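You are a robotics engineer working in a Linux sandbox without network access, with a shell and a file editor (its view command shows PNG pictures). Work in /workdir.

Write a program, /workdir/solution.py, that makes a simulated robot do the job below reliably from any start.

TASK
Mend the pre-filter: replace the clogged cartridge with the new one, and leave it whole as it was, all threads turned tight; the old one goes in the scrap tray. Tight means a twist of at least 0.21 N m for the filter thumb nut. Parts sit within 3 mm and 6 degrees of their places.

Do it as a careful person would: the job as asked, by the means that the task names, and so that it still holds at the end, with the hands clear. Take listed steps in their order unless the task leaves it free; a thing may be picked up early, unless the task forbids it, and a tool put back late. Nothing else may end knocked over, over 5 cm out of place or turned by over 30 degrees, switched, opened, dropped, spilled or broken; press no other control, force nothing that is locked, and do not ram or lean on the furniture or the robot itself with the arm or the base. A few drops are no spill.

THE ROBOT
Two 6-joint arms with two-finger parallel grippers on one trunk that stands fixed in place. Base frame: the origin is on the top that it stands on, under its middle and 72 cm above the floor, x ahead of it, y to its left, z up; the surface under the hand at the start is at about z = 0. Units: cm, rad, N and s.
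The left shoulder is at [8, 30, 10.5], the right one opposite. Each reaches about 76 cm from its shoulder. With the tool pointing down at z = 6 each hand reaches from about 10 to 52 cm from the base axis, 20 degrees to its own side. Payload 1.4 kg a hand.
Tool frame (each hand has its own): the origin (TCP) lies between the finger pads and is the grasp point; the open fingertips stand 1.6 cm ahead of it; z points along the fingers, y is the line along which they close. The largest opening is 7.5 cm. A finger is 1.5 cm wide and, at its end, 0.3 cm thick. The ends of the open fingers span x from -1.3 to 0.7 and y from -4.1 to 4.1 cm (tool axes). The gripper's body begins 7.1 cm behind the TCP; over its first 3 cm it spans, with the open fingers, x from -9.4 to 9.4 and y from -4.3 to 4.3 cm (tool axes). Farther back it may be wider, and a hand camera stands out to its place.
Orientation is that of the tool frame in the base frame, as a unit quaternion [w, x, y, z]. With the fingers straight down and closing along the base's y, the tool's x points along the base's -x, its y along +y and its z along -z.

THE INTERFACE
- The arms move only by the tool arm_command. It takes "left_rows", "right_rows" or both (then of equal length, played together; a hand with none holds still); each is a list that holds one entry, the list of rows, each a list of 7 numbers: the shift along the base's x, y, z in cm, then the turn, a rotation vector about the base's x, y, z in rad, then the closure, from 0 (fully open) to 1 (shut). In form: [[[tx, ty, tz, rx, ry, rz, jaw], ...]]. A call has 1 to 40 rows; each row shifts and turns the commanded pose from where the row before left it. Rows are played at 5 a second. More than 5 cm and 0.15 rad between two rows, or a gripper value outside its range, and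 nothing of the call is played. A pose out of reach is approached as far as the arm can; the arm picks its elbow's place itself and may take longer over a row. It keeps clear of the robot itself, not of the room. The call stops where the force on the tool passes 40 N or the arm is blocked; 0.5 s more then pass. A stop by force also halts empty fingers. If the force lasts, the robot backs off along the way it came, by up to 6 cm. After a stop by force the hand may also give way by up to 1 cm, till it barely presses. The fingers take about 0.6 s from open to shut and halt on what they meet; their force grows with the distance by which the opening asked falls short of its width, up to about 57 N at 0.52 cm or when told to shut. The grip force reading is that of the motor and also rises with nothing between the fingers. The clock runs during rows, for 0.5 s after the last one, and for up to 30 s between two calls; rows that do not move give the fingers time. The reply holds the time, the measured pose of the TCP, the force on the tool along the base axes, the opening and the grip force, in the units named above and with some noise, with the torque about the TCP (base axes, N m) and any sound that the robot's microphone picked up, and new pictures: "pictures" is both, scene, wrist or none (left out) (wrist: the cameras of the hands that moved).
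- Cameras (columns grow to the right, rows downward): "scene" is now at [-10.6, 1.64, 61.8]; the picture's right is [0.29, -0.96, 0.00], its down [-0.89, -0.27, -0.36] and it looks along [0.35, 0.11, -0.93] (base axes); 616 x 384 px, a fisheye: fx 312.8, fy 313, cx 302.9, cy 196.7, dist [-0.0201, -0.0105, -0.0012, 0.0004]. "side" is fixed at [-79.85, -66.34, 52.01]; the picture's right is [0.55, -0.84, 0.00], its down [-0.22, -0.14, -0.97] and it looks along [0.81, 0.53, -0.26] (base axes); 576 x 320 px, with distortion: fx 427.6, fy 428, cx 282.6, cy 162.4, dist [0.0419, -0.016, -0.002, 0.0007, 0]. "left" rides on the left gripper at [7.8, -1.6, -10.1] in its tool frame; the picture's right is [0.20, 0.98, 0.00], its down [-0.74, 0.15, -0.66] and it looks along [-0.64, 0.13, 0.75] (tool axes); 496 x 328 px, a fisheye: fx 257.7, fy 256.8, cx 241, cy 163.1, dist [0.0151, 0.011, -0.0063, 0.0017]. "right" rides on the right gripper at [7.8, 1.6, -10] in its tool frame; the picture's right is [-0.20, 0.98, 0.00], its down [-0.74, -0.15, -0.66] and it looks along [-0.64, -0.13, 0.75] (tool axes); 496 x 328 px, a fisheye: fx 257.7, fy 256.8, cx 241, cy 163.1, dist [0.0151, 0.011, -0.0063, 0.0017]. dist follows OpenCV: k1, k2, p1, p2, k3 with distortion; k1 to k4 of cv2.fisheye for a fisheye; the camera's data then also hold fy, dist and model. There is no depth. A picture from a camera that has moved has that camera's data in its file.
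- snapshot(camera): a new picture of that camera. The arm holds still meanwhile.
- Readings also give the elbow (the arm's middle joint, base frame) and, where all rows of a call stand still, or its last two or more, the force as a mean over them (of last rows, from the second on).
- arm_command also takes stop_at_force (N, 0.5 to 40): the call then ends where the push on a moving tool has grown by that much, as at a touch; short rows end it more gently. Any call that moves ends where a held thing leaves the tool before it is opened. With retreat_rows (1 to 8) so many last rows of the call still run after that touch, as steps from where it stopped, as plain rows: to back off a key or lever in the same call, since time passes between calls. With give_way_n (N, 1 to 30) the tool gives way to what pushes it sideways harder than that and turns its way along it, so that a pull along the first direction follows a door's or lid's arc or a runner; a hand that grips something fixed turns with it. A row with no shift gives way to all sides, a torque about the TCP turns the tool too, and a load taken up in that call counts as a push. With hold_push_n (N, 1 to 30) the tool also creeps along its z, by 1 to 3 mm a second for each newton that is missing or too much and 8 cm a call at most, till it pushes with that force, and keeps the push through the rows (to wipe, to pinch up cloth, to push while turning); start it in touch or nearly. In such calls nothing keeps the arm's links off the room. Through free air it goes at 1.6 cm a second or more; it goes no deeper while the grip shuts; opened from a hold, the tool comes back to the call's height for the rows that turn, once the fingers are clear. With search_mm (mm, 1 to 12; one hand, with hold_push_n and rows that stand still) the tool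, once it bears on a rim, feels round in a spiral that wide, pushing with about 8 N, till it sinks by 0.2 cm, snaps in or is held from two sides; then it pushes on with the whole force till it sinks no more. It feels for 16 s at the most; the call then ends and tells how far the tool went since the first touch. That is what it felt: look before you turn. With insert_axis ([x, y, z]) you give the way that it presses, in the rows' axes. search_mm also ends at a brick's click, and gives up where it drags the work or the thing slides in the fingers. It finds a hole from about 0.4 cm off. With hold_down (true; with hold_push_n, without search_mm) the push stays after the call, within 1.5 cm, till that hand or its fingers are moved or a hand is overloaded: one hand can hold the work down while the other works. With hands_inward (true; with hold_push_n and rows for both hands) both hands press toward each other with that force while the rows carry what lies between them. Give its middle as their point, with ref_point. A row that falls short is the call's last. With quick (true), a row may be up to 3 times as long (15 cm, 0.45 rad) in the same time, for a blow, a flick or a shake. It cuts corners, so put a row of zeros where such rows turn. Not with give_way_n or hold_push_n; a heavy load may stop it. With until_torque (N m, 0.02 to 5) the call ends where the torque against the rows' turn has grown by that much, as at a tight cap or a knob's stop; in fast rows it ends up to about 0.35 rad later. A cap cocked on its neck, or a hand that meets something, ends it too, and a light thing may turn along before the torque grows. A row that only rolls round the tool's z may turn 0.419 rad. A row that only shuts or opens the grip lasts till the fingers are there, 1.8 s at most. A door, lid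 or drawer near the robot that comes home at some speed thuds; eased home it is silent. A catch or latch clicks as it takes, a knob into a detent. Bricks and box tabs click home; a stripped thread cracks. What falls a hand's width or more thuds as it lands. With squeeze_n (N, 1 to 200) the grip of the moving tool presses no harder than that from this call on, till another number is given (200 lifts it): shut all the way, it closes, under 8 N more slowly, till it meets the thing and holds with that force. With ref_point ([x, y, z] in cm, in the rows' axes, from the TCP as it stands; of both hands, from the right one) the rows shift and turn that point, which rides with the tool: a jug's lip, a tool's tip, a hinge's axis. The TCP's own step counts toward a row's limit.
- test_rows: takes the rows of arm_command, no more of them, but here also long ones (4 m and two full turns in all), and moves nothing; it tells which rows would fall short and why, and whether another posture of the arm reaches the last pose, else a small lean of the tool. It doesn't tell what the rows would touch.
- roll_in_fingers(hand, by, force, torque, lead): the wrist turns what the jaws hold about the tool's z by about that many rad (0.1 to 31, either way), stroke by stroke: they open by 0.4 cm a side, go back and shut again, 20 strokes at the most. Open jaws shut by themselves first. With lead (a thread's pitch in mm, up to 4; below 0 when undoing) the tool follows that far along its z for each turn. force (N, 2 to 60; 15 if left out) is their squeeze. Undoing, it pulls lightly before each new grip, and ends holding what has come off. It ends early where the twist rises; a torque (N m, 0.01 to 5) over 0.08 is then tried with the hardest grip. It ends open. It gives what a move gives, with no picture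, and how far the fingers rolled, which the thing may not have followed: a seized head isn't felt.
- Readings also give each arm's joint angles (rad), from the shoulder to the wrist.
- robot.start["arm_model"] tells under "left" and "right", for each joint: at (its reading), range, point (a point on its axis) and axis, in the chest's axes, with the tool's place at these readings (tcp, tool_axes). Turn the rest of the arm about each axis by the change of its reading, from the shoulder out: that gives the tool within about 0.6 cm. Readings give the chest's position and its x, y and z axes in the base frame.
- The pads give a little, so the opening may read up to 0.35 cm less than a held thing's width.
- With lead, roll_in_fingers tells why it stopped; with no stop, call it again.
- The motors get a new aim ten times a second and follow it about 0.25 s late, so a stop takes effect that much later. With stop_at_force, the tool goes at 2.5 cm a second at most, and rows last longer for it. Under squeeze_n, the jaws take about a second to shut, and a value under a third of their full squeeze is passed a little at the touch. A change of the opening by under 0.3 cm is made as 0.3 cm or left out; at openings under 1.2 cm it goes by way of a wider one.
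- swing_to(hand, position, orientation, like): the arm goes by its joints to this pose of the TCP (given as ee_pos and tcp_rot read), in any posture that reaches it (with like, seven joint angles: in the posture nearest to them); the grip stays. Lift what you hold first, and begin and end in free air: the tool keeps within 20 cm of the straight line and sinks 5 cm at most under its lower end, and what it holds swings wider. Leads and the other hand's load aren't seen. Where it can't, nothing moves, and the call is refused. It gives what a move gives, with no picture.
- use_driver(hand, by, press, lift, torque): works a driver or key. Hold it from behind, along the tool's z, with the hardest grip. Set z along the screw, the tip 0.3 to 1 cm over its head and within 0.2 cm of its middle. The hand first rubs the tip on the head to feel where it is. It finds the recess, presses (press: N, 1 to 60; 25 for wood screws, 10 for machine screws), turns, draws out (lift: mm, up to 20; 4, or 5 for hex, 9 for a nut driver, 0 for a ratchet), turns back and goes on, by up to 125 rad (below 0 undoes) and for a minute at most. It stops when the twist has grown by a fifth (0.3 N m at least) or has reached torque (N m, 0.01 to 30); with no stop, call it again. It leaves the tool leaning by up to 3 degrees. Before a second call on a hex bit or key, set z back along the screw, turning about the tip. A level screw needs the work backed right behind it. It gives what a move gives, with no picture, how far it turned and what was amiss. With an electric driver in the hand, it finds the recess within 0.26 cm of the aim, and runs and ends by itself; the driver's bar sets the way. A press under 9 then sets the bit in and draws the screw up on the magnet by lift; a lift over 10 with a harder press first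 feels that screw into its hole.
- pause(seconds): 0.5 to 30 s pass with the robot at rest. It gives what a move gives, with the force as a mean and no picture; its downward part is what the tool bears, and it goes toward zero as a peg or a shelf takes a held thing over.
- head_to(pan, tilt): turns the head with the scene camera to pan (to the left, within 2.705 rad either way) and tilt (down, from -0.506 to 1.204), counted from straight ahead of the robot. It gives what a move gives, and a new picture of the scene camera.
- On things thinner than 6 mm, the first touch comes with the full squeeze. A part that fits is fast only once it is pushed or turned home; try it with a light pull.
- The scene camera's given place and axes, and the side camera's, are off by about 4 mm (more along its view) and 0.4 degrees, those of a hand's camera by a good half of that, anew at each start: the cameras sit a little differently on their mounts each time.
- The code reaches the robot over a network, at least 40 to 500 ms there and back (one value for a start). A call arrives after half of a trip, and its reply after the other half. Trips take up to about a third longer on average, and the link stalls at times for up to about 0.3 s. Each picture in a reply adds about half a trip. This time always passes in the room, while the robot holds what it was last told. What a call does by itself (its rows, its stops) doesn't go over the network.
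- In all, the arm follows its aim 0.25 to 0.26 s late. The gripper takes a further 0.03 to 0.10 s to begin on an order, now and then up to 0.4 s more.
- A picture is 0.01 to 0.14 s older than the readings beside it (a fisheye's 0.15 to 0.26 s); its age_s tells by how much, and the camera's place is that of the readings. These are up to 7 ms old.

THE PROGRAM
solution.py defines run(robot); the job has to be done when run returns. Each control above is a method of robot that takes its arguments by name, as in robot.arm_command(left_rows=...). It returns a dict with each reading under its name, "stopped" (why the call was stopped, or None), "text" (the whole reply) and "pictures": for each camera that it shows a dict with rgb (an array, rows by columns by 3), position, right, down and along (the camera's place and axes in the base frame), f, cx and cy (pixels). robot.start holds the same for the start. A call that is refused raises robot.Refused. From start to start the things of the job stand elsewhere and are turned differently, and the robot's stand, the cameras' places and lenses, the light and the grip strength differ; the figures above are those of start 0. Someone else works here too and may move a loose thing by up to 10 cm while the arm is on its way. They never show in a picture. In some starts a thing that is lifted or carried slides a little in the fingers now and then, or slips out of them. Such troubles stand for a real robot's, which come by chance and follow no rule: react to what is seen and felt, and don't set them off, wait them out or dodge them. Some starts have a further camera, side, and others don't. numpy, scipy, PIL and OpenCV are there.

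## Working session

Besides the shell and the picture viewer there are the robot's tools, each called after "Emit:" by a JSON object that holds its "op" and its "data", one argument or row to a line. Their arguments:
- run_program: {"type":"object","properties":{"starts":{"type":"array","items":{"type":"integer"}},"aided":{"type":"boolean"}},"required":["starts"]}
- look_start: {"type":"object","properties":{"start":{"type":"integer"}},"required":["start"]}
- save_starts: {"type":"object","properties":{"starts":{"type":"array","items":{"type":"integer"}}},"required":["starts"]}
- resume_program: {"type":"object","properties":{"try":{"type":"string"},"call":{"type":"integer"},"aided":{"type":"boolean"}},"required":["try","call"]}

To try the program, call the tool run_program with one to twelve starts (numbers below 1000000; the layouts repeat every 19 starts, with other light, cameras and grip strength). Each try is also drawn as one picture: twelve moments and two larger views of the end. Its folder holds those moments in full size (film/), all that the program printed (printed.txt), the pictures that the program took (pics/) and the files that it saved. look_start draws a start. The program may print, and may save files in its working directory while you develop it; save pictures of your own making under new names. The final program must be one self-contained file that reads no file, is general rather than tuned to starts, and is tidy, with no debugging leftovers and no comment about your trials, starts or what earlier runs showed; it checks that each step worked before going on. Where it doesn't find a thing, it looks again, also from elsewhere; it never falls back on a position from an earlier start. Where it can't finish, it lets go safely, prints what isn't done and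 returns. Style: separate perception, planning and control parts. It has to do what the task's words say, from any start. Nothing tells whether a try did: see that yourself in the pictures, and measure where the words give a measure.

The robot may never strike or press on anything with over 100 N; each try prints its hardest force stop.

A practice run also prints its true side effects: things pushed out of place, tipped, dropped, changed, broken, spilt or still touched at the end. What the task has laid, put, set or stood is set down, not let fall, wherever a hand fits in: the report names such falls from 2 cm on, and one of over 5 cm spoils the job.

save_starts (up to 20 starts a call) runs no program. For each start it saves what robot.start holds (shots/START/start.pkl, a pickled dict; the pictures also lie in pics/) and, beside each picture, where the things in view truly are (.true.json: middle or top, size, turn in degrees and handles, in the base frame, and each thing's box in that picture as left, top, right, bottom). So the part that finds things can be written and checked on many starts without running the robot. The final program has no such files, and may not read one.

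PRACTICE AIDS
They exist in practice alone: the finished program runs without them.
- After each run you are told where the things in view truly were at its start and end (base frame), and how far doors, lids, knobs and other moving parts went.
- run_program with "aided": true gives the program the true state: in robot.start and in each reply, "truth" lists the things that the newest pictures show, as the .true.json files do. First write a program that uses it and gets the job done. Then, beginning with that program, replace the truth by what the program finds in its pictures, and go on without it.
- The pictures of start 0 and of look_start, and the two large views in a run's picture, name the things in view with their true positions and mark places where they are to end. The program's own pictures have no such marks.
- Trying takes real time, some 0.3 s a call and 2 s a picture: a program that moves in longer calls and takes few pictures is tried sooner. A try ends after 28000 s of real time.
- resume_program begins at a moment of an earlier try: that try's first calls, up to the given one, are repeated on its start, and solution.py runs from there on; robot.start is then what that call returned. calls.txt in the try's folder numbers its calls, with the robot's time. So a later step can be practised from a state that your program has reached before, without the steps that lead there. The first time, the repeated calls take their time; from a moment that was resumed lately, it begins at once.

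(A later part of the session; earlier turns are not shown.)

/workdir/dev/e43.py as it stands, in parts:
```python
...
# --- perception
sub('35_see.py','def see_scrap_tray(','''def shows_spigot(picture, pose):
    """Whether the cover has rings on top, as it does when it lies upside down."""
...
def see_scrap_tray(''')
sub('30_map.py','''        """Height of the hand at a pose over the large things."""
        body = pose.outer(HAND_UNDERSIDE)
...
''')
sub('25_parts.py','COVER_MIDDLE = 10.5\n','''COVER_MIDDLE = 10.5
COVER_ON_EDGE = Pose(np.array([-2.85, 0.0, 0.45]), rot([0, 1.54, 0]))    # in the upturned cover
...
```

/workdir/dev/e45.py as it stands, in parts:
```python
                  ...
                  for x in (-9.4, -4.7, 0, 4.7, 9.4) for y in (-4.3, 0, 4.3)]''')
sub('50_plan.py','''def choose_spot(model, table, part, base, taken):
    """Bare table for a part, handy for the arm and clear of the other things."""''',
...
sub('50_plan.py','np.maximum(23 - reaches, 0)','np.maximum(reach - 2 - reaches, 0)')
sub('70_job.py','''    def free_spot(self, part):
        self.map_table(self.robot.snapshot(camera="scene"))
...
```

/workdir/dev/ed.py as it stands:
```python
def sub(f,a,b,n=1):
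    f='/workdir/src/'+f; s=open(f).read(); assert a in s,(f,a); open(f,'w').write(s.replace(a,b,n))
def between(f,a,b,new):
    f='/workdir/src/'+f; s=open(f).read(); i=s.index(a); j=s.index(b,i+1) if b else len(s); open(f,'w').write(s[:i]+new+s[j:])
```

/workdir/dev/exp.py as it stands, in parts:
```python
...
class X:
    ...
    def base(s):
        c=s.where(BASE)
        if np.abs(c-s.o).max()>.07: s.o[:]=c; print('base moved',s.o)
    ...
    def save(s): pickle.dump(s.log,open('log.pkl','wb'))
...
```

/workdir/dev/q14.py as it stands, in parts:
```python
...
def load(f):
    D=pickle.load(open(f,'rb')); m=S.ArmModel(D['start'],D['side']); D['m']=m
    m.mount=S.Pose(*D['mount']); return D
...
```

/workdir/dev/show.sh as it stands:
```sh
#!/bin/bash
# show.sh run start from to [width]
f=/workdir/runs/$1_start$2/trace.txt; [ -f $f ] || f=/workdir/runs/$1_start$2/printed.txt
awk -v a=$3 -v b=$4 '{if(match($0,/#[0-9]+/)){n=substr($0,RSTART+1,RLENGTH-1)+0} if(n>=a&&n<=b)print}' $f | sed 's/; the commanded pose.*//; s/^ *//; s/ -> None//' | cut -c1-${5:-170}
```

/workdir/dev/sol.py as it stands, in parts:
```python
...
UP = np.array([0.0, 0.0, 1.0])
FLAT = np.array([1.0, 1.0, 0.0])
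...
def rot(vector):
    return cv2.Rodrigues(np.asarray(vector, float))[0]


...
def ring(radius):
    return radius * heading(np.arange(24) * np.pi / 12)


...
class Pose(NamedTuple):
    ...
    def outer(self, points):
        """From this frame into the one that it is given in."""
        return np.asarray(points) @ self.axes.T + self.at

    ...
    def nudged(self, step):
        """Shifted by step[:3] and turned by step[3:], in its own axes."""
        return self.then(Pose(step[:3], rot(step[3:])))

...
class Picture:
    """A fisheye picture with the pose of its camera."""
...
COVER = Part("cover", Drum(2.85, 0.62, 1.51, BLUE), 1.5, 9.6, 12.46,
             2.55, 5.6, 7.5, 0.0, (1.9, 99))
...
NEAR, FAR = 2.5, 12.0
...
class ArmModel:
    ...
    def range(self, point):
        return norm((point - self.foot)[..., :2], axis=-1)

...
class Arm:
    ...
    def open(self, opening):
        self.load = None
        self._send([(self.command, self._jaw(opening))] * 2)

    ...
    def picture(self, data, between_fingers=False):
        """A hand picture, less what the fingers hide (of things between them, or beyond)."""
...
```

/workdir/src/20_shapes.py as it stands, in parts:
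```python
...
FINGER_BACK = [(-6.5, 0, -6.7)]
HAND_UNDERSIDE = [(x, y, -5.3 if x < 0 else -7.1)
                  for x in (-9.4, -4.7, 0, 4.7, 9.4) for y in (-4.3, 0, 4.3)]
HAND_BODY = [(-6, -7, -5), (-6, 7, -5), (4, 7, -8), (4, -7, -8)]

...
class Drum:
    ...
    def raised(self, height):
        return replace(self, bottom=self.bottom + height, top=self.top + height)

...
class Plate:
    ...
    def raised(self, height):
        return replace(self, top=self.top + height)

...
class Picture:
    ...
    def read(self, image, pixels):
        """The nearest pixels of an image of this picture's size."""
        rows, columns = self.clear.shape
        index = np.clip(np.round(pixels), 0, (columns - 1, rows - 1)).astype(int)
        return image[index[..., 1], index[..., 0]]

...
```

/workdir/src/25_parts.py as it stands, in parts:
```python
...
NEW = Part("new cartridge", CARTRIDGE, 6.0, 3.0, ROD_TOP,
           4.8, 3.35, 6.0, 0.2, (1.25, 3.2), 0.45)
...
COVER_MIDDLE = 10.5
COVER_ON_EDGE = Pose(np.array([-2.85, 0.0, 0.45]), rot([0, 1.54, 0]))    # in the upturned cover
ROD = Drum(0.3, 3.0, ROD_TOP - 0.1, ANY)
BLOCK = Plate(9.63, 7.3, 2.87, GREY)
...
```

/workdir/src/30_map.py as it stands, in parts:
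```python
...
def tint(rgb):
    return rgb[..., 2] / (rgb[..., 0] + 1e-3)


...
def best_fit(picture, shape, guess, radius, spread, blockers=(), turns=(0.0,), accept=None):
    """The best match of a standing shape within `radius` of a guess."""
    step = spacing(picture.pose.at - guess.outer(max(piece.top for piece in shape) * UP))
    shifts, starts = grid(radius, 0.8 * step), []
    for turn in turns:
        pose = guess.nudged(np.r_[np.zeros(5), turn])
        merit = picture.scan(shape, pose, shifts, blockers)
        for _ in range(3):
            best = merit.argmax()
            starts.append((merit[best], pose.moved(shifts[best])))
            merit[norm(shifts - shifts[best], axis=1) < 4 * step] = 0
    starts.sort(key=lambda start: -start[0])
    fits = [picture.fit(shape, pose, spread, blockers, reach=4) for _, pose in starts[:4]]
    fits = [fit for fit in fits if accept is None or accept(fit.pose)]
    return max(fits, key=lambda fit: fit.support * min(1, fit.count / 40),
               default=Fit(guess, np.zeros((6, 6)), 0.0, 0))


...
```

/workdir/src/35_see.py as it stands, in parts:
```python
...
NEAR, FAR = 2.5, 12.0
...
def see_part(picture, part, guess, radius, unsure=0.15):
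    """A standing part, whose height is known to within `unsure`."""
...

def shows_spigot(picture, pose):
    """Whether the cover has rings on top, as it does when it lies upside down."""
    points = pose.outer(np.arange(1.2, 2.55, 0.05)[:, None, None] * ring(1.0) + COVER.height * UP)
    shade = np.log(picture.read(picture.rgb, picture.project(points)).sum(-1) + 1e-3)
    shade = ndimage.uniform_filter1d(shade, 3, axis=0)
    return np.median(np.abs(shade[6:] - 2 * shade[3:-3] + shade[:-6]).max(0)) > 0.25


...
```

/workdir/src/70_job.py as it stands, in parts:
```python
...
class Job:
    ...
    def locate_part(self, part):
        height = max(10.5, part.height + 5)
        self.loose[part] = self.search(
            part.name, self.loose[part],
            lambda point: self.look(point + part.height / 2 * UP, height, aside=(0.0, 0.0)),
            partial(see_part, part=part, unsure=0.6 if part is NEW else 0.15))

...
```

Emit:
{"op": "resume_program", "data": {
  "try": "024_start54",
  "call": 336
}}

```text
start 54: the program ran to its end; ended at 697 s after 56 calls; force stops 0; side effects: none; picture: runs/029_start54/film.png
truly, at the start (base frame, cm): water filter base middle [17.3, 2.4, 6.6], turned -62.0 degrees; new cartridge middle [19.7, 25.1, 3.5], turned -93.0 degrees; cartridge seal middle [17.3, 2.4, 9.6], turned -62.0 degrees; filter barrel middle [17.3, 2.4, 6.6], turned -62.0 degrees; filter cover middle [17.3, 2.4, 10.3], turned -62.0 degrees; filter thumb nut middle [17.3, 2.4, 11.7], turned -62.0 degrees; rod cap middle [17.3, 2.4, 13.3], turned -62.0 degrees; clogged cartridge middle [17.3, 2.4, 6.0], turned -62.0 degrees; scrap tray top [23.2, -24.4, 0.4], turned -86.0 degrees; scrap tray middle [23.2, -24.4, 1.3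], turned -86.0 degrees; blue cartridge tray middle [19.7, 25.1, 1.1], turned -93.0 degrees; water filter leaflet middle [46.1, -3.3, 13.3], turned -78.0 degrees; odds and ends drawer middle [67.7, -13.8, 30.4], slid to 0.0 (shut 0.0, open 9.0); flat batteries drawer middle [67.7, 13.8, 30.4], slid to 0.0 (shut 0.0, open 9.0); spare batteries drawer middle [67.7, -13.8, 37.0], slid to 0.0 (shut 0.0, open 9.0); coat buttons drawer middle [67.7, 13.8, 37.0], slid to 0.0 (shut 0.0, open 9.0)
truly, at the end (base frame, cm): water filter base middle [17.3, 2.4, 6.6], turned -62.0 degrees; new cartridge middle [17.3, 2.3, 6.0], turned 151.0 degrees; cartridge seal middle [17.3, 2.4, 9.6], turned -61.0 degrees; filter barrel middle [17.2, 2.4, 6.6], turned -60.0 degrees; filter cover middle [17.2, 2.4, 10.4], turned -54.0 degrees; filter thumb nut middle [30.1, 36.9, 0.6], turned 105.0 degrees; rod cap middle [31.7, 27.0, 0.9], turned 4.0 degrees; clogged cartridge middle [22.5, -23.5, 3.4], turned -61.0 degrees; scrap tray top [23.2, -24.4, 0.4], turned -86.0 degrees; blue cartridge tray middle [19.7, 25.1, 1.1], turned -93.0 degrees; scrap tray middle [23.2, -24.4, 1.3], turned -86.0 degrees
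truly, parts that move: odds and ends drawer slides from 0 (shut) to 90 (open) mm: 0 at the start, 0 to 0 on the way, 0 at the end; flat batteries drawer slides from 0 (shut) to 90 (open) mm: 0 at the start, 0 to 0 on the way, 0 at the end; spare batteries drawer slides from 0 (shut) to 90 (open) mm: 0 at the start, 0 to 0 on the way, 0 at the end; coat buttons drawer slides from 0 (shut) to 90 (open) mm: 0 at the start, 0 to 0 on the way, 0 at the end; rubber bands drawer slides from 0 (shut) to 90 (open) mm: 0 at the start, 0 to 0 on the way, 0 at the end
>> resumed 586.3 586.3 [25.51, 45.9, 10.55] [25.5, 45.91, 10.53]
!! #349 t=617.8 TROUBLE the part slipped out of the fingers
The filter is whole and tight, with the new cartridge in it.
```

Emit:
{"op": "resume_program", "data": {
  "try": "024_start45",
  "call": 341
}}

```text
start 45: the program ran to its end; ended at 756 s after 72 calls; force stops 0; side effects: none; picture: runs/030_start45/film.png
truly, at the start (base frame, cm): water filter base middle [18.2, -4.3, 6.6], turned -136.0 degrees; new cartridge middle [16.5, 19.3, 3.5], turned -82.0 degrees; filter barrel middle [18.2, -4.3, 6.6], turned -136.0 degrees; filter cover middle [18.2, -4.3, 10.3], turned -136.0 degrees; filter thumb nut middle [18.2, -4.3, 11.7], turned -136.0 degrees; rod cap middle [18.2, -4.3, 13.3], turned -136.0 degrees; clogged cartridge middle [18.2, -4.3, 6.0], turned -136.0 degrees; scrap tray top [21.7, -24.3, 0.4], turned -85.0 degrees; scrap tray middle [21.7, -24.3, 1.3], turned -85.0 degrees; water filter leaflet middle [42.1, -5.6, 13.3], turned -94.0 degrees; blue cartridge tray middle [16.5, 19.3, 1.1], turned -82.0 degrees; rechargeable battery middle [64.2, 15.5, 31.5], turned 90.0 degrees; flat batteries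 drawer middle [67.7, 13.8, 30.4], slid to 0.0 (shut 0.0, open 9.0); coat buttons drawer middle [67.7, 13.8, 37.0], slid to 0.0 (shut 0.0, open 9.0); spare pegs drawer middle [67.7, 4.6, 30.4], slid to 0.0 (shut 0.0, open 9.0); odds and ends drawer middle [67.7, -13.8, 30.4], slid to 0.0 (shut 0.0, open 9.0)
truly, at the end (base frame, cm): water filter base middle [18.2, -4.3, 6.6], turned -136.0 degrees; new cartridge middle [18.2, -4.2, 6.0], turned -95.0 degrees; cartridge seal middle [18.1, -4.3, 9.6], turned -139.0 degrees; filter barrel middle [18.2, -4.3, 6.6], turned -130.0 degrees; filter cover middle [15.4, -50.4, 2.8], turned 55.0 degrees; filter thumb nut middle [26.9, -45.7, 0.6], turned -167.0 degrees; rod cap middle [30.3, -36.1, 0.9], turned 146.0 degrees; clogged cartridge middle [20.6, -26.2, 3.4], turned -118.0 degrees; scrap tray top [21.7, -24.3, 0.4], turned -85.0 degrees; scrap tray middle [21.7, -24.3, 1.3], turned -85.0 degrees; blue cartridge tray middle [16.5, 19.3, 1.1], turned -82.0 degrees
truly, parts that move: flat batteries drawer slides from 0 (shut) to 90 (open) mm: 0 at the start, 0 to 0 on the way, 0 at the end; coat buttons drawer slides from 0 (shut) to 90 (open) mm: 0 at the start, 0 to 0 on the way, 0 at the end; spare pegs drawer slides from 0 (shut) to 90 (open) mm: 0 at the start, 0 to 0 on the way, 0 at the end; odds and ends drawer slides from 0 (shut) to 90 (open) mm: 0 at the start, 0 to 0 on the way, 0 at the end
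>> resumed 630.5 630.5 [13.67, 50.36, 20.65] [13.67, 50.37, 20.65]
!! #350 t=665.1 TROUBLE the part slipped out of the fingers
!! #370 t=694.4 TROUBLE the cover was not found
!! #390 t=722.6 TROUBLE the cover was not found
!! #410 t=751.5 TROUBLE the cover was not found
Could not put on the cover: the cover was not found.
```

```bash
cd /workdir; F='test_rows\|snapshot\|shows_sp'; dev/show.sh 029 54 336 400 190 | grep -v "$F" | head -50; echo; dev/show.sh 030 45 341 372 190 | grep -v "$F"| head -24
```

```text
#336 fit r2.5 d [ 0.12 -0.04 -0.07] s0.96 n75
#336 t=586.3 locate_part cover [25.55 45.77 -0.07]
grip cover pitch 0.10 turn 0.00 from [25.55 45.77 -0.07] to [17.4  1.9  9.6]
#344 t=609.7 settle [25.46 45.7   1.83] 0.12 err [0.73 0.63 1.41]
#345 t=611.5 shut 30.00 w 5.5
#346 t=613.8 pick cover ([17.4  1.9  9.6] 4.30) [ 0.18 -0.    2.03] w 5.5
#348 t=617.0 arm_command stopped in row 7 (left hand): the held thing left the tool
!! #349 t=617.8 TROUBLE the part slipped out of the fingers
== #350 t=617.8 recover 
#351 t=620.5 recover  ['new', 'sea', 'bar'] {'cap': array([31.78, 26.95,  0.01]), 'thu': array([30.03, 36.84, -0.01]), 'clo': array([ 22.95, -23.92,   0.  ]), 'cov': array([25.16, 45.44,  0.
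== #352 t=620.5 mount cover
#354 fit r2.5 d [ 1.78  0.78 -0.07] s0.97 n72
#354 t=623.9 locate_part cover [26.94 46.22 -0.07]
grip cover pitch 0.10 turn 0.00 from [26.94 46.22 -0.07] to [17.4  1.9  9.6]
#358 t=628.4 settle [26.84 46.15  1.83] 0.12 err [-0.56  0.36  0.63]
#359 t=630.0 shut 30.00 w 5.7
#360 t=632.3 pick cover ([17.4  1.9  9.6] 4.30) [ 0.06 -0.    1.93] w 5.7
#363 fit r2.5 d [ 0.07 -0.15 -0.07] s0.82 n68
#363 t=640.1 locate_filter  [17.43  1.86  0.  ] true None
#366 t=644.0 feel [17.38  1.98 15.83] 0.74 1.00 -> False moved [-0.61 -0.14 -7.75] F [0.8, -3.2, 2.1] w 5.7
#367 peck level 7.1 off [0.16 0.16] drift [0.2 0.2] F [3.0, -3.7, 1.8] w 5.7
#367 t=646.1 trim [17.38  1.98 15.09] err [ 0.26 -0.1   0.08] F 1.8 bias [-0.06 -6.9   2.29 -3.64 -1.03 -2.26]
#368 peck level -0.7 off [0.52 2.71] drift [ 0.06 -0.77] F [2.4, -3.1, 5.2] w 5.7
held fit d [-0.3   0.17 -0.14] turn [-0.07 -0.68  0.  ] s0.78 n106
#370 t=651.2 measure_grasp 0.03 [0.09 0.02 1.88] w 5.7
#371 peck level 0.0 off [0.5  0.56] drift [ 0.11 -0.22] F [1.9, -1.9, 4.9] w 5.7
#372 peck level 0.0 off [0.21 0.09] drift [0.07 0.18] F [1.6, -3.1, 4.6] w 5.7
#373 peck level 0.1 off [ 1.69 -0.3 ] drift [0.19 0.02] F [2.5, -3.3, 5.4] w 5.7
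#374 peck level -6.8 off [-1.39  0.21] drift [0.14 0.48] F [1.5, -3.0, 1.4] w 5.7
#377 t=667.8 feel [17.29  2.06 13.64] 2.66 1.20 -> True moved [  0.02   0.28 -13.53] F [1.2, -0.7, 9.9] w 5.7
#378 peck level -20.1 off [-1.34  0.03] drift [0.15 0.35] F [-0.3, -0.6, 5.8] w 5.7
#383 t=679.4 rub [17.29  2.06 12.29] [[ 0.11 -0.28  0.  ]
[-0.24  0.18  0.  ]
[ 0.3  -0.03  0.  ]
[-0.27 -0.13  0.  ]
[ 0.16  0.25  0.  ]] h 10.28 sank 1.3 F 0.6
#384 t=680.9 feel [17.29  2.06 12.16] 1.18 1.20 -> True moved [ 0.61  1.09 -2.13] F [1.6, -1.1, 11.0] w 5.7
#385 peck level -25.8 off [-1.95  0.16] drift [-0.41  0.42] F [-0.7, 1.0, 0.9] w 5.7
#385 t=683.4 rub [17.29  2.06 11.94] [[-0.   -0.3   0.  ]
[-0.16  0.26  0.  ]
[ 0.27 -0.14  0.  ]
[-0.3  -0.02  0.  ]
[ 0.24  0.18  0.  ]] h 9.88 sank 1.8 F 0.9
#386 t=684.6 feel [17.29  2.06 11.76] 0.78 1.20 -> True moved [ 0.33  0.2  -2.7 ] F [2.1, -1.7, 6.9] w 5.7
#386 t=684.6 slide_down  rest 0.1 off [-0.51  1.56]
#389 t=688.2 release  ['new', 'sea', 'bar', 'cov'] [ 22.95 -23.92   0.  ]
The filter is whole and tight, with the new cartridge in it.
== #390 t=688.2 leave 
== #390 t=688.2 recover 
#391 t=690.1 recover  ['new', 'sea', 'bar', 'cov'] {'cap': array([31.78, 26.95,  0.01]), 'thu': array([30.03, 36.84, -0.01]), 'clo': array([ 22.95, -23.92,   0.  ])}

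#341 fit r2.5 d [ 0.   -0.1  -0.07] s0.92 n71
#341 t=630.5 locate_part cover [  9.9  -52.72  -0.03]
grip cover pitch 0.10 turn 0.80 from [  9.9  -52.72  -0.03] to [18.49 -4.03  9.6 ]
#345 t=655.5 settle [  9.8  -52.65   1.87] 0.12 err [ 0.84 -0.04 -0.14]
#346 t=657.4 shut 30.00 w 5.48
#347 t=659.6 pick cover ([18.49 -4.03  9.6 ] 4.30) [0.18 0.   1.83] w 5.48
#349 t=664.3 arm_command stopped in row 15 (right hand): the held thing left the tool
!! #350 t=665.1 TROUBLE the part slipped out of the fingers
== #351 t=665.1 recover 
#352 t=667.4 recover  ['new', 'sea', 'bar'] {'cap': array([ 30.36, -36.03,   0.07]), 'thu': array([ 26.76, -45.53,   0.09]), 'clo': array([ 20.71, -26.14,   0.  ]), 'cov': array([ 17.75, -47
== #353 t=667.4 mount cover
#355 fit r2.5 d [0. 0. 0.] s0.00 n0
#355 fit r12.0 d [-3.92 -3.84  0.05] s0.23 n67
#358 fit r12.0 d [-2.97 -4.21  0.09] s0.32 n47
#361 fit r12.0 d [-2.37 -3.16 -0.05] s0.40 n49
#364 fit r12.0 d [-3.32 -4.11  0.08] s0.30 n46
#367 fit r12.0 d [-2.74 -3.89  0.08] s0.32 n48
#370 fit r12.0 d [-3.21 -2.04  0.15] s0.32 n33
!! #370 t=694.4 TROUBLE the cover was not found
== #371 t=694.4 recover 
#372 t=696.6 recover  ['new', 'sea', 'bar'] {'cap': array([ 30.36, -36.03,   0.07]), 'thu': array([ 26.76, -45.53,   0.09]), 'clo': array([ 20.71, -26.14,   0.  ]), 'cov': array([ 17.75, -47
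```

```bash
cd /workdir; cat > tmp/a1.py <<'E'
import pickle,sys,numpy as np
from PIL import Image
np.set_printoptions(linewidth=200,precision=2,suppress=True)
ims=[]
for d,a,b,side in (('028_start62',334,339,'left'),('028_start64',381,383,'right'),('028_start66',378,380,'left')):
    L=pickle.load(open(f'runs/{d}/log.pkl','rb'))
    for n in range(a,b):
        r=L[n]
        if side+'_ee_pos' not in r or r['call'][0]!='arm_command': continue
        c=r['call']; rows=c[1].get(side+'_rows')
        print(d,n,len(rows[0]),np.sum(rows[0],0)[:3],r[side+'_ee_pos'],r[side+'_tcp_rot'],r[side+'_contact_force'],r[side+'_joint angles'],r[side+'_elbow'])
    if d=='028_start62': ims.append(L[335]['pictures']['scene']['rgb'])
    del L
L=pickle.load(open('runs/030_start45/log.pkl','rb'))
ims+= [L[n]['pictures']['right']['rgb'] for n in (355,358,361)]
W=Image.new('RGB',(616+496,384+328))
for im,p in zip(ims,((0,0),(616,0),(0,384),(616,384))): W.paste(Image.fromarray(np.asarray(im).astype('uint8')),p)
W.save('tmp/v1.png')
E
python tmp/a1.py; sed -n '/^class Drum/,/^class Rim/p;/^class Picture/,$p' src/20_shapes.py
```

```text
028_start62 334 1 [0. 0. 0.] [31.03, 37.6, 10.5] [-0.002, -0.156, 0.988, -0.003] [-0.4, -1.4, 0.9] [-0.3, 0.136, 0.0, 1.761, 1.25, 1.566, 0.012] [11.29, 31.61, 36.69]
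028_start62 338 24 [-0.36 -0.53 -7.8 ] [31.24, 37.1, 4.37] [-0.261, 0.411, 0.863, 0.134] [1.0, 0.8, 0.6] [0.094, 0.473, 0.0, 1.815, 1.283, 1.997, -0.7] [20.0, 28.69, 34.0]
028_start64 381 40 [-26.05  27.99  11.76] [12.11, -13.54, 17.33] [-0.162, 0.834, -0.43, -0.305] [1.1, 0.1, 1.3] [0.785, -0.508, 0.0, 2.054, 1.447, 0.88, -1.349] [-1.69, -37.7, 33.61]
028_start64 382 32 [ -2.42  19.84 -13.92] [10.26, 7.17, 11.12] [-0.196, 0.811, -0.393, -0.386] [-0.2, -1.1, 6.3] [1.227, 0.003, 0.0, 2.042, 0.497, 0.859, -0.782] [6.7, -28.0, 36.91]
028_start66 378 4 [-0.04  0.   -1.16] [31.26, 4.27, 4.5] [-0.122, 0.882, 0.332, 0.312] [-1.8, 2.4, 11.3] [1.169, 0.602, 0.0, 1.637, 1.161, 2.211, -1.168] [12.61, 14.39, 32.28]
028_start66 379 1 [ 0.26  0.28 -0.22] [31.36, 4.36, 4.49] [-0.122, 0.881, 0.333, 0.313] [-3.5, 2.4, 11.6] [1.166, 0.604, 0.0, 1.637, 1.161, 2.211, -1.166] [12.69, 14.41, 32.19]
class Drum:
    """A cylinder round the z axis."""
    radius: float
    bottom: float
    top: float
    cue: tuple = None          # None: it only hides other edges
    lid: bool = False          # its top differs in colour from its side
    solid: bool = True

    def raised(self, height):
        return replace(self, bottom=self.bottom + height, top=self.top + height)

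    def edges(self, eye):
        if self.cue is None:
            return np.zeros((0, 4, 3))
        step = spacing(eye - self.top * UP)
        upper = ring_edges(self.radius, self.top, self.cue, step)
        lower = ring_edges(self.radius, self.bottom, self.cue, step)
        near = upper[:, 2] @ eye > self.radius
        rows = [upper[~near], lower[near]]
        if self.lid:
            rows.append(ring_edges(self.radius, self.top, ANY, step)[near])
        reach = norm(eye[:2])
        if reach > self.radius and self.top - self.bottom > 1.0:
            middle = np.arctan2(eye[1], eye[0])
            half = np.arccos(self.radius / reach)
            for out in heading(np.array([middle - half, middle + half])):
                rows.append(line_edges(self.radius * out + self.bottom * UP,
                                       self.radius * out + self.top * UP,
                                       out, self.cue, 2.5 * step))
        return np.concatenate(rows)

    def hides(self, eye, points, margin=0.12):
        ray = points - eye
        a = (ray[:, :2] ** 2).sum(1) + 1e-12
        b = ray[:, :2] @ eye[:2]
        gap = b * b - a * (eye[:2] @ eye[:2] - (self.radius + margin) ** 2)
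        root = np.sqrt(np.maximum(gap, 0))
        fall = np.minimum(ray[:, 2], -1e-9)
        enter = np.maximum((-b - root) / a, (self.top - eye[2]) / fall)
        leave = np.minimum((-b + root) / a, (self.bottom - eye[2]) / fall)
        return self.solid & (gap > 0) & (enter < np.minimum(leave, 0.995))


@dataclass(frozen=True)
class Rim:
class Picture:
    """A fisheye picture with the pose of its camera."""

    def __init__(self, data, pose, wood=1.0):
        self.rgb = (data["rgb"] / wood).astype(np.float32)
        self.pose = pose
        self.focal = np.array([data["f"], data.get("fy", data["f"])])
        self.centre = np.array([data["cx"], data["cy"]])
        self.lens = np.r_[np.array(data["dist"], float)[3::-1], 1.0]
        self.clear = np.zeros(self.rgb.shape[:2], np.uint8)
        self.clear[3:-3, 3:-3] = 1

    def project(self, points):
        local = self.pose.inner(points)
        angle = np.arctan2(norm(local[..., :2], axis=-1), local[..., 2])
        bent = angle * np.polyval(self.lens, angle ** 2)
        return unit(local[..., :2]) * bent[..., None] * self.focal + self.centre

    def read(self, image, pixels):
        """The nearest pixels of an image of this picture's size."""
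        rows, columns = self.clear.shape
        index = np.clip(np.round(pixels), 0, (columns - 1, rows - 1)).astype(int)
        return image[index[..., 1], index[..., 0]]

    def shows(self, pixels):
        return self.read(self.clear, pixels) > 0

    def colour(self, points):
        """Median colour at those of the points that are in view, or None."""
        pixels = self.project(points)
        pixels = pixels[self.shows(pixels)]
        return np.median(self.read(self.rgb, pixels), 0) if len(pixels) else None

    def hide(self, corners, margin=2):
        """Leave out the polygon with these corners in space."""
        shares = np.linspace(0, 1, 4, endpoint=False)[None, :, None]
        sides = np.roll(corners, -1, 0) - corners
        border = (corners[:, None] + shares * sides[:, None]).reshape(-1, 3)
        polygon = [np.round(self.project(border)).astype(np.int32)]
        cv2.fillPoly(self.clear, polygon, 0)
        cv2.polylines(self.clear, polygon, True, 0, 2 * margin + 1)

    def trace(self, rows, pose):
        """Pixels and outward normals of outline points."""
        points = pose.outer(rows[:, 0])
        pixels = self.project(points)
        along, outward = (self.project(points + 0.01 * rows[:, k] @ pose.axes.T) - pixels
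                          for k in (1, 2))
        normals = unit(along[:, ::-1] * (1, -1))
        return pixels, normals * np.sign((normals * outward).sum(1))[:, None]

    @staticmethod
    def response(slopes, cues):
        """Edge strength from the colour's outward slopes."""
        return np.where(cues.any(-1), -(slopes * cues).sum(-1),
                        0.5 * norm(slopes * (1.0, 0.8, 0.8), axis=-1))

    def find_edges(self, pixels, normals, cues, reach):
        """Distance along each normal to the best edge, and its weight."""
        steps = np.arange(-reach - 2, reach + 2.01, 0.5)
        line = pixels[:, None] + steps[:, None] * normals[:, None]
        across = (normals[:, ::-1] * (1, -1))[:, None]
        profile = np.mean([cv2.remap(self.rgb, (line + k * across).astype(np.float32), None,
                                     cv2.INTER_CUBIC, borderMode=cv2.BORDER_REPLICATE)
                           for k in (-1, 0, 1)], 0)
        slopes = 2 * ndimage.gaussian_filter1d(profile, 1.5, axis=1, order=1)
        strength = self.response(slopes, cues[:, None])
        before, here, after = strength[:, 3:-5], strength[:, 4:-4], strength[:, 5:-3]
        steps = steps[4:-4]
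        peaks = (here >= before) & (here > after) & (here > 0)
        merit = peaks * np.sqrt(np.abs(here)) * np.exp(-0.7 * (steps / reach) ** 2)
        best = np.arange(len(pixels)), merit.argmax(1)
        a, b, c = before[best], here[best], after[best]
        offset = steps[best[1]] + 0.25 * (a - c) / np.minimum(a - 2 * b + c, -1e-9) * peaks[best]
        return offset, peaks[best] * b ** 4 / (b ** 4 + EDGE_STRENGTH ** 4)

    def fit(self, shape, guess, spread, blockers=(), reach=5.0):
        """Refine a pose; `spread` is how far each part of a nudge may go."""
        prior = np.diag(1 / np.maximum(spread, 1e-4) ** 2)
        step = np.zeros(6)
        for reach in np.maximum(reach * np.array([1, 0.7, 0.5, 0.3, 0.2]).round(1), 2).round():
            pose = guess.nudged(step)
            rows = outline(shape, pose, self.pose.at, blockers)
            rows = rows[self.shows(self.project(pose.outer(rows[:, 0])))]
            if len(rows) < 8:
                return Fit(guess, np.zeros((6, 6)), 0.0, len(rows))
            pixels, normals = self.trace(rows, pose)
            offset, weight = self.find_edges(pixels, normals, rows[:, 3], reach)
            slope = np.stack([
                ((self.project(pose.nudged(1e-3 * e).outer(rows[:, 0])) - pixels) * normals).sum(1)
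                for e in np.eye(6)], 1) / 1e-3
            change = np.zeros(6)
            for scale in (reach, reach / 2, reach / 3, reach / 3):
                miss = offset - slope @ change
                trust = weight / (1 + (miss / scale) ** 2) ** 2 / EDGE_NOISE ** 2
                information = slope.T @ (trust[:, None] * slope)
                change = np.linalg.solve(information + prior,
                                         slope.T @ (trust * offset) - prior @ step)
            step = step + change
        support = np.mean(weight * np.exp(-(offset - slope @ change) ** 2 / 2))
        return Fit(guess.nudged(step), information, support, len(rows))

    def scan(self, shape, guess, shifts, blockers=()):
        """How well the outline matches the picture at each shift of a pose."""
        rows = outline(shape, guess, self.pose.at, blockers)
        rows = rows[::1 + len(rows) // 70]
        if not len(rows):
            return np.zeros(len(shifts))
        normals = self.trace(rows, guess)[1]
        pixels = self.project(guess.outer(rows[:, 0]) + shifts[:, None])
        smooth = cv2.GaussianBlur(self.rgb, (0, 0), 1.3)
        slopes = sum(self.read(cv2.Sobel(smooth, -1, 1 - k, k, scale=1 / 8), pixels)
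                     * normals[:, k, None] for k in (0, 1))
        strength = np.maximum(self.response(slopes, rows[:, 3]), 0)
        shown = self.shows(pixels)
        merit = shown * strength / (strength + EDGE_STRENGTH)
        return merit.sum(1) / np.maximum(shown.sum(1), 0.6 * len(rows))
```

View /workdir/tmp/v1.png

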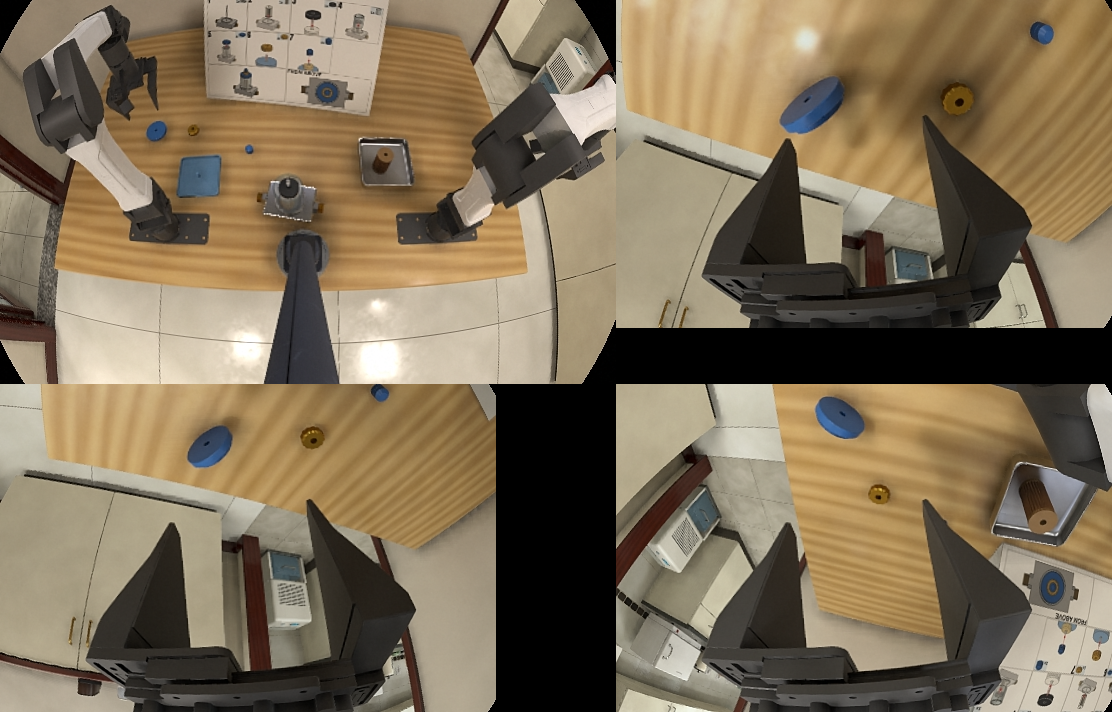

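```bash
cd /workdir/dev; cat rp.py; cat > e46.py <<'E'
from ed import *
import re,glob
between('20_shapes.py','HAND_UNDERSIDE =','HAND_BODY =','''HAND_PROFILE = [(-9.4, -5.3), (-4.7, -5.3), (0, -7.1), (4.7, -7.1), (9.4, -9.6),
                (-4, -14), (-4, -20), (-4, -26)]
HAND_HULL = [(x, y, z) for x, z in HAND_PROFILE for y in (-4.3, 0, 4.3)]
''')
for f in ('30_map.py','50_plan.py'): sub(f,'HAND_UNDERSIDE','HAND_HULL',9)
sub('30_map.py','''        pose = guess.nudged(np.r_[np.zeros(5), turn])
        merit =''','''        pose = Pose(guess.at, rot(turn * UP) @ guess.axes)
        merit =''')
sub('25_parts.py','COVER_ON_EDGE = Pose(np.array([-2.85, 0.0, 0.45]), rot([0, 1.54, 0]))    # in the upturned cover\n','')
sub('35_see.py','def shows_spigot(','''def see_on_edge(picture, part, guess, radius):
    """A disc that stands on its edge: the point under it, and axes with z along its bore."""
    def accept(pose):
        colour = picture.colour(pose.outer(ring(0.7 * drum.radius)))
        return colour is not None and part.tint[0] < tint(colour) < part.tint[1]

    drum = part.drum.raised(-(part.drum.bottom + part.drum.top) / 2)
    middle = Pose(guess.at * FLAT + drum.radius * UP, rot([0, np.pi / 2, 0]))
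    fit = best_fit(picture, (drum,), middle, radius, np.array([0.12, 0.5, 0.5, 0.2, 0.02, 0.0]),
                   turns=np.arange(18) * np.pi / 9, accept=accept)
    found = fit.support > part.clarity and fit.count > 15
    return Pose(fit.pose.at * FLAT, fit.pose.axes) if found else None


def see_loose(picture, part, guess, radius):
    """A part on the table; a flat one may have landed on its edge."""
    pose = see_part(picture, part, Pose(guess.at), radius, 0.6 if part is NEW else 0.15)
    if pose or part.tall or (radius <= NEAR and guess.tilt < 1):
        return pose
    return see_on_edge(picture, part, guess, radius)


def shows_spigot(''')
sub('70_job.py','partial(see_part, part=part, unsure=0.6 if part is NEW else 0.15))','partial(see_loose, part=part))')
E
python e46.py; python build.py
cat > col_edge.py <<'E'
import sys,pickle,io,contextlib,types,numpy as np
sol,d,n0=sys.argv[1],sys.argv[2],int(sys.argv[3])
g={'__name__':'m'}; exec(open(f'data/sol_{sol}.py').read(),g)
L=pickle.load(open(f'../runs/{d}/log.pkl','rb')); out=[]
sp=g['see_part']
def hook(picture,part,guess,radius,**k):
    n=len(g['_S']['R'].log)-1
    if n>=n0 and part.name=='cover' and (not out or out[-1][0]!=n):
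        out.append((n,dict(picture.__dict__,pose=tuple(picture.pose)),guess.at,g['_S']['job'].base.at))
        if len(out)>=7: raise SystemExit
    if n>=n0: return None
    return sp(picture,part,guess,radius,**k)
g['see_part']=hook
try:
    with contextlib.redirect_stdout(io.StringIO()): g['run'](None,L)
except SystemExit: pass
pickle.dump(out,open(f'data/edge_{d}.pkl','wb')); print(d,[o[0] for o in out])
E
(python col_edge.py 029 030_start45 352 & python col_edge.py 028 028_start65 422; wait; python col_edge.py 028 028_start67 416 & python col_edge.py 028 028_start64 396; wait) 2>&1 | tail
```

```text
"""Replay a log with the solution that made it; hook(S) may wrap things."""
import pickle,sys,io,contextlib,importlib.util,numpy as np
def replay(run,st,hook=None,upto=None,show=False):
    spec=importlib.util.spec_from_file_location('S',f'/workdir/dev/data/sol_{run}.py'); S=importlib.util.module_from_spec(spec); spec.loader.exec_module(S)
    L=pickle.load(open(f'/workdir/runs/{run}_start{st}/log.pkl','rb'))
    if hook: hook(S)
    out=io.StringIO()
    with contextlib.redirect_stdout(out):
        try: S.run(None,old=L[:upto])
        except SystemExit: pass
    if 'mismatch' in out.getvalue(): print('MISMATCH')
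    if 'CRASH' in out.getvalue(): print(out.getvalue()[-1500:])
    return S,L
def idx(S): return len(S._S['R'].log)-1
030_start45 [355, 358, 361, 364, 367, 370, 375]
028_start65 [424, 427, 430, 433, 436, 439]
028_start67 [418, 421, 424, 427, 430, 433, 438]
028_start64 [398, 401, 404, 407, 410, 413, 418]
```

```bash
cd /workdir/dev; cat > t_edge.py <<'E'
import pickle,time,numpy as np
from sol import *
import sol
np.set_printoptions(precision=2,suppress=True,linewidth=200)
T={'030_start45':((15.4,-50.4),(18.2,-4.3)),'028_start65':((21.5,50.1),(15.7,12.7)),'028_start67':((31.3,52.5),(15.0,17.7)),'028_start64':((21.0,-52.3),(18.2,-4.3))}
bf=sol.best_fit; last=[]
def b2(*a,**k):
    f=bf(*a,**k); last.append(f); return f
sol.best_fit=b2
for d,(c,b) in T.items():
    for n,pd,guess,base in pickle.load(open(f'data/edge_{d}.pkl','rb'))[:5]:
        P=Picture.__new__(Picture); P.__dict__=dict(pd,pose=Pose(*pd['pose']))
        t=time.time(); last.clear(); p=see_loose(P,COVER,Pose(guess),FAR)
        s=' '.join(f's{f.support:.2f} n{f.count}' for f in last)
        if p is None: print(d,n,None,s); continue
        q=see_loose(P,COVER,p,NEAR)
        print(d,n,s,'err',(p.at-base)[:2]-(np.array(c)-b),'tilt %.2f'%p.tilt,'axis %.0f'%np.degrees(np.arctan2(p.axes[1,2],p.axes[0,2])),'near',q and (q.at-p.at), 't %.1f'%(time.time()-t))
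E
python t_edge.py
```

```text
030_start45 355 s0.23 n67 s0.74 n74 err [-0.6   0.07] tilt 1.52 axis 142 near [0. 0. 0.] t 4.2
030_start45 358 s0.32 n47 s0.89 n50 err [-0.47 -0.08] tilt 1.55 axis 143 near [0. 0. 0.] t 2.3
030_start45 361 s0.40 n49 s0.90 n52 err [-0.64 -0.1 ] tilt 1.55 axis 144 near [-0.  0.  0.] t 2.2
030_start45 364 s0.30 n46 s0.87 n49 err [-0.59  0.02] tilt 1.55 axis 143 near [-0.  0.  0.] t 2.5
030_start45 367 s0.32 n48 s0.91 n51 err [-0.57 -0.07] tilt 1.55 axis 143 near [-0. -0.  0.] t 2.7
028_start65 424 s0.21 n75 s0.77 n81 err [ 0.12 -0.04] tilt 1.51 axis -129 near [-0. -0.  0.] t 4.0
028_start65 427 s0.27 n49 s0.82 n53 err [0.16 0.14] tilt 1.53 axis -129 near [-0. -0.  0.] t 2.5
028_start65 430 s0.68 n44 err [1.32 1.73] tilt 0.00 axis 0 near [ 0.01  0.01 -0.02] t 0.1
028_start65 433 s0.18 n78 s0.76 n84 err [0.09 0.03] tilt 1.51 axis -129 near [ 0. -0.  0.] t 4.7
028_start65 436 s0.28 n50 s0.83 n55 err [0.14 0.1 ] tilt 1.52 axis -130 near [-0. -0.  0.] t 2.9
028_start67 418 None s0.07 n70 s0.53 n76
028_start67 421 s0.00 n0 s0.73 n51 err [-0.07  0.39] tilt 1.51 axis 157 near [-0. -0.  0.] t 2.6
028_start67 424 s0.00 n0 s0.75 n45 err [-0.2   0.41] tilt 1.54 axis 158 near [ 0.   -0.02  0.  ] t 1.8
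028_start67 427 s0.00 n0 s0.78 n51 err [-0.03  0.46] tilt 1.51 axis 156 near [0. 0. 0.] t 2.6
028_start67 430 s0.00 n0 s0.77 n47 err [-0.03  0.18] tilt 1.53 axis -31 near [-0.   -0.03  0.  ] t 1.9
028_start64 398 s0.00 n0 s0.67 n77 err [-0.25 -0.44] tilt 1.52 axis 167 near [-0.15 -0.05  0.  ] t 3.3
028_start64 401 s0.27 n48 s0.78 n51 err [-0.12 -0.53] tilt 1.54 axis 168 near [-0. -0.  0.] t 2.4
028_start64 404 s0.29 n43 s0.88 n46 err [-0.17 -0.64] tilt 1.56 axis 169 near [-0.    0.01  0.  ] t 1.5
028_start64 407 s0.00 n0 s0.75 n51 err [-0.09 -0.36] tilt 1.54 axis 168 near [-0.   -0.01  0.  ] t 2.5
028_start64 410 s0.28 n49 s0.84 n52 err [-0.15 -0.7 ] tilt 1.55 axis 169 near [0. 0. 0.] t 2.8
```

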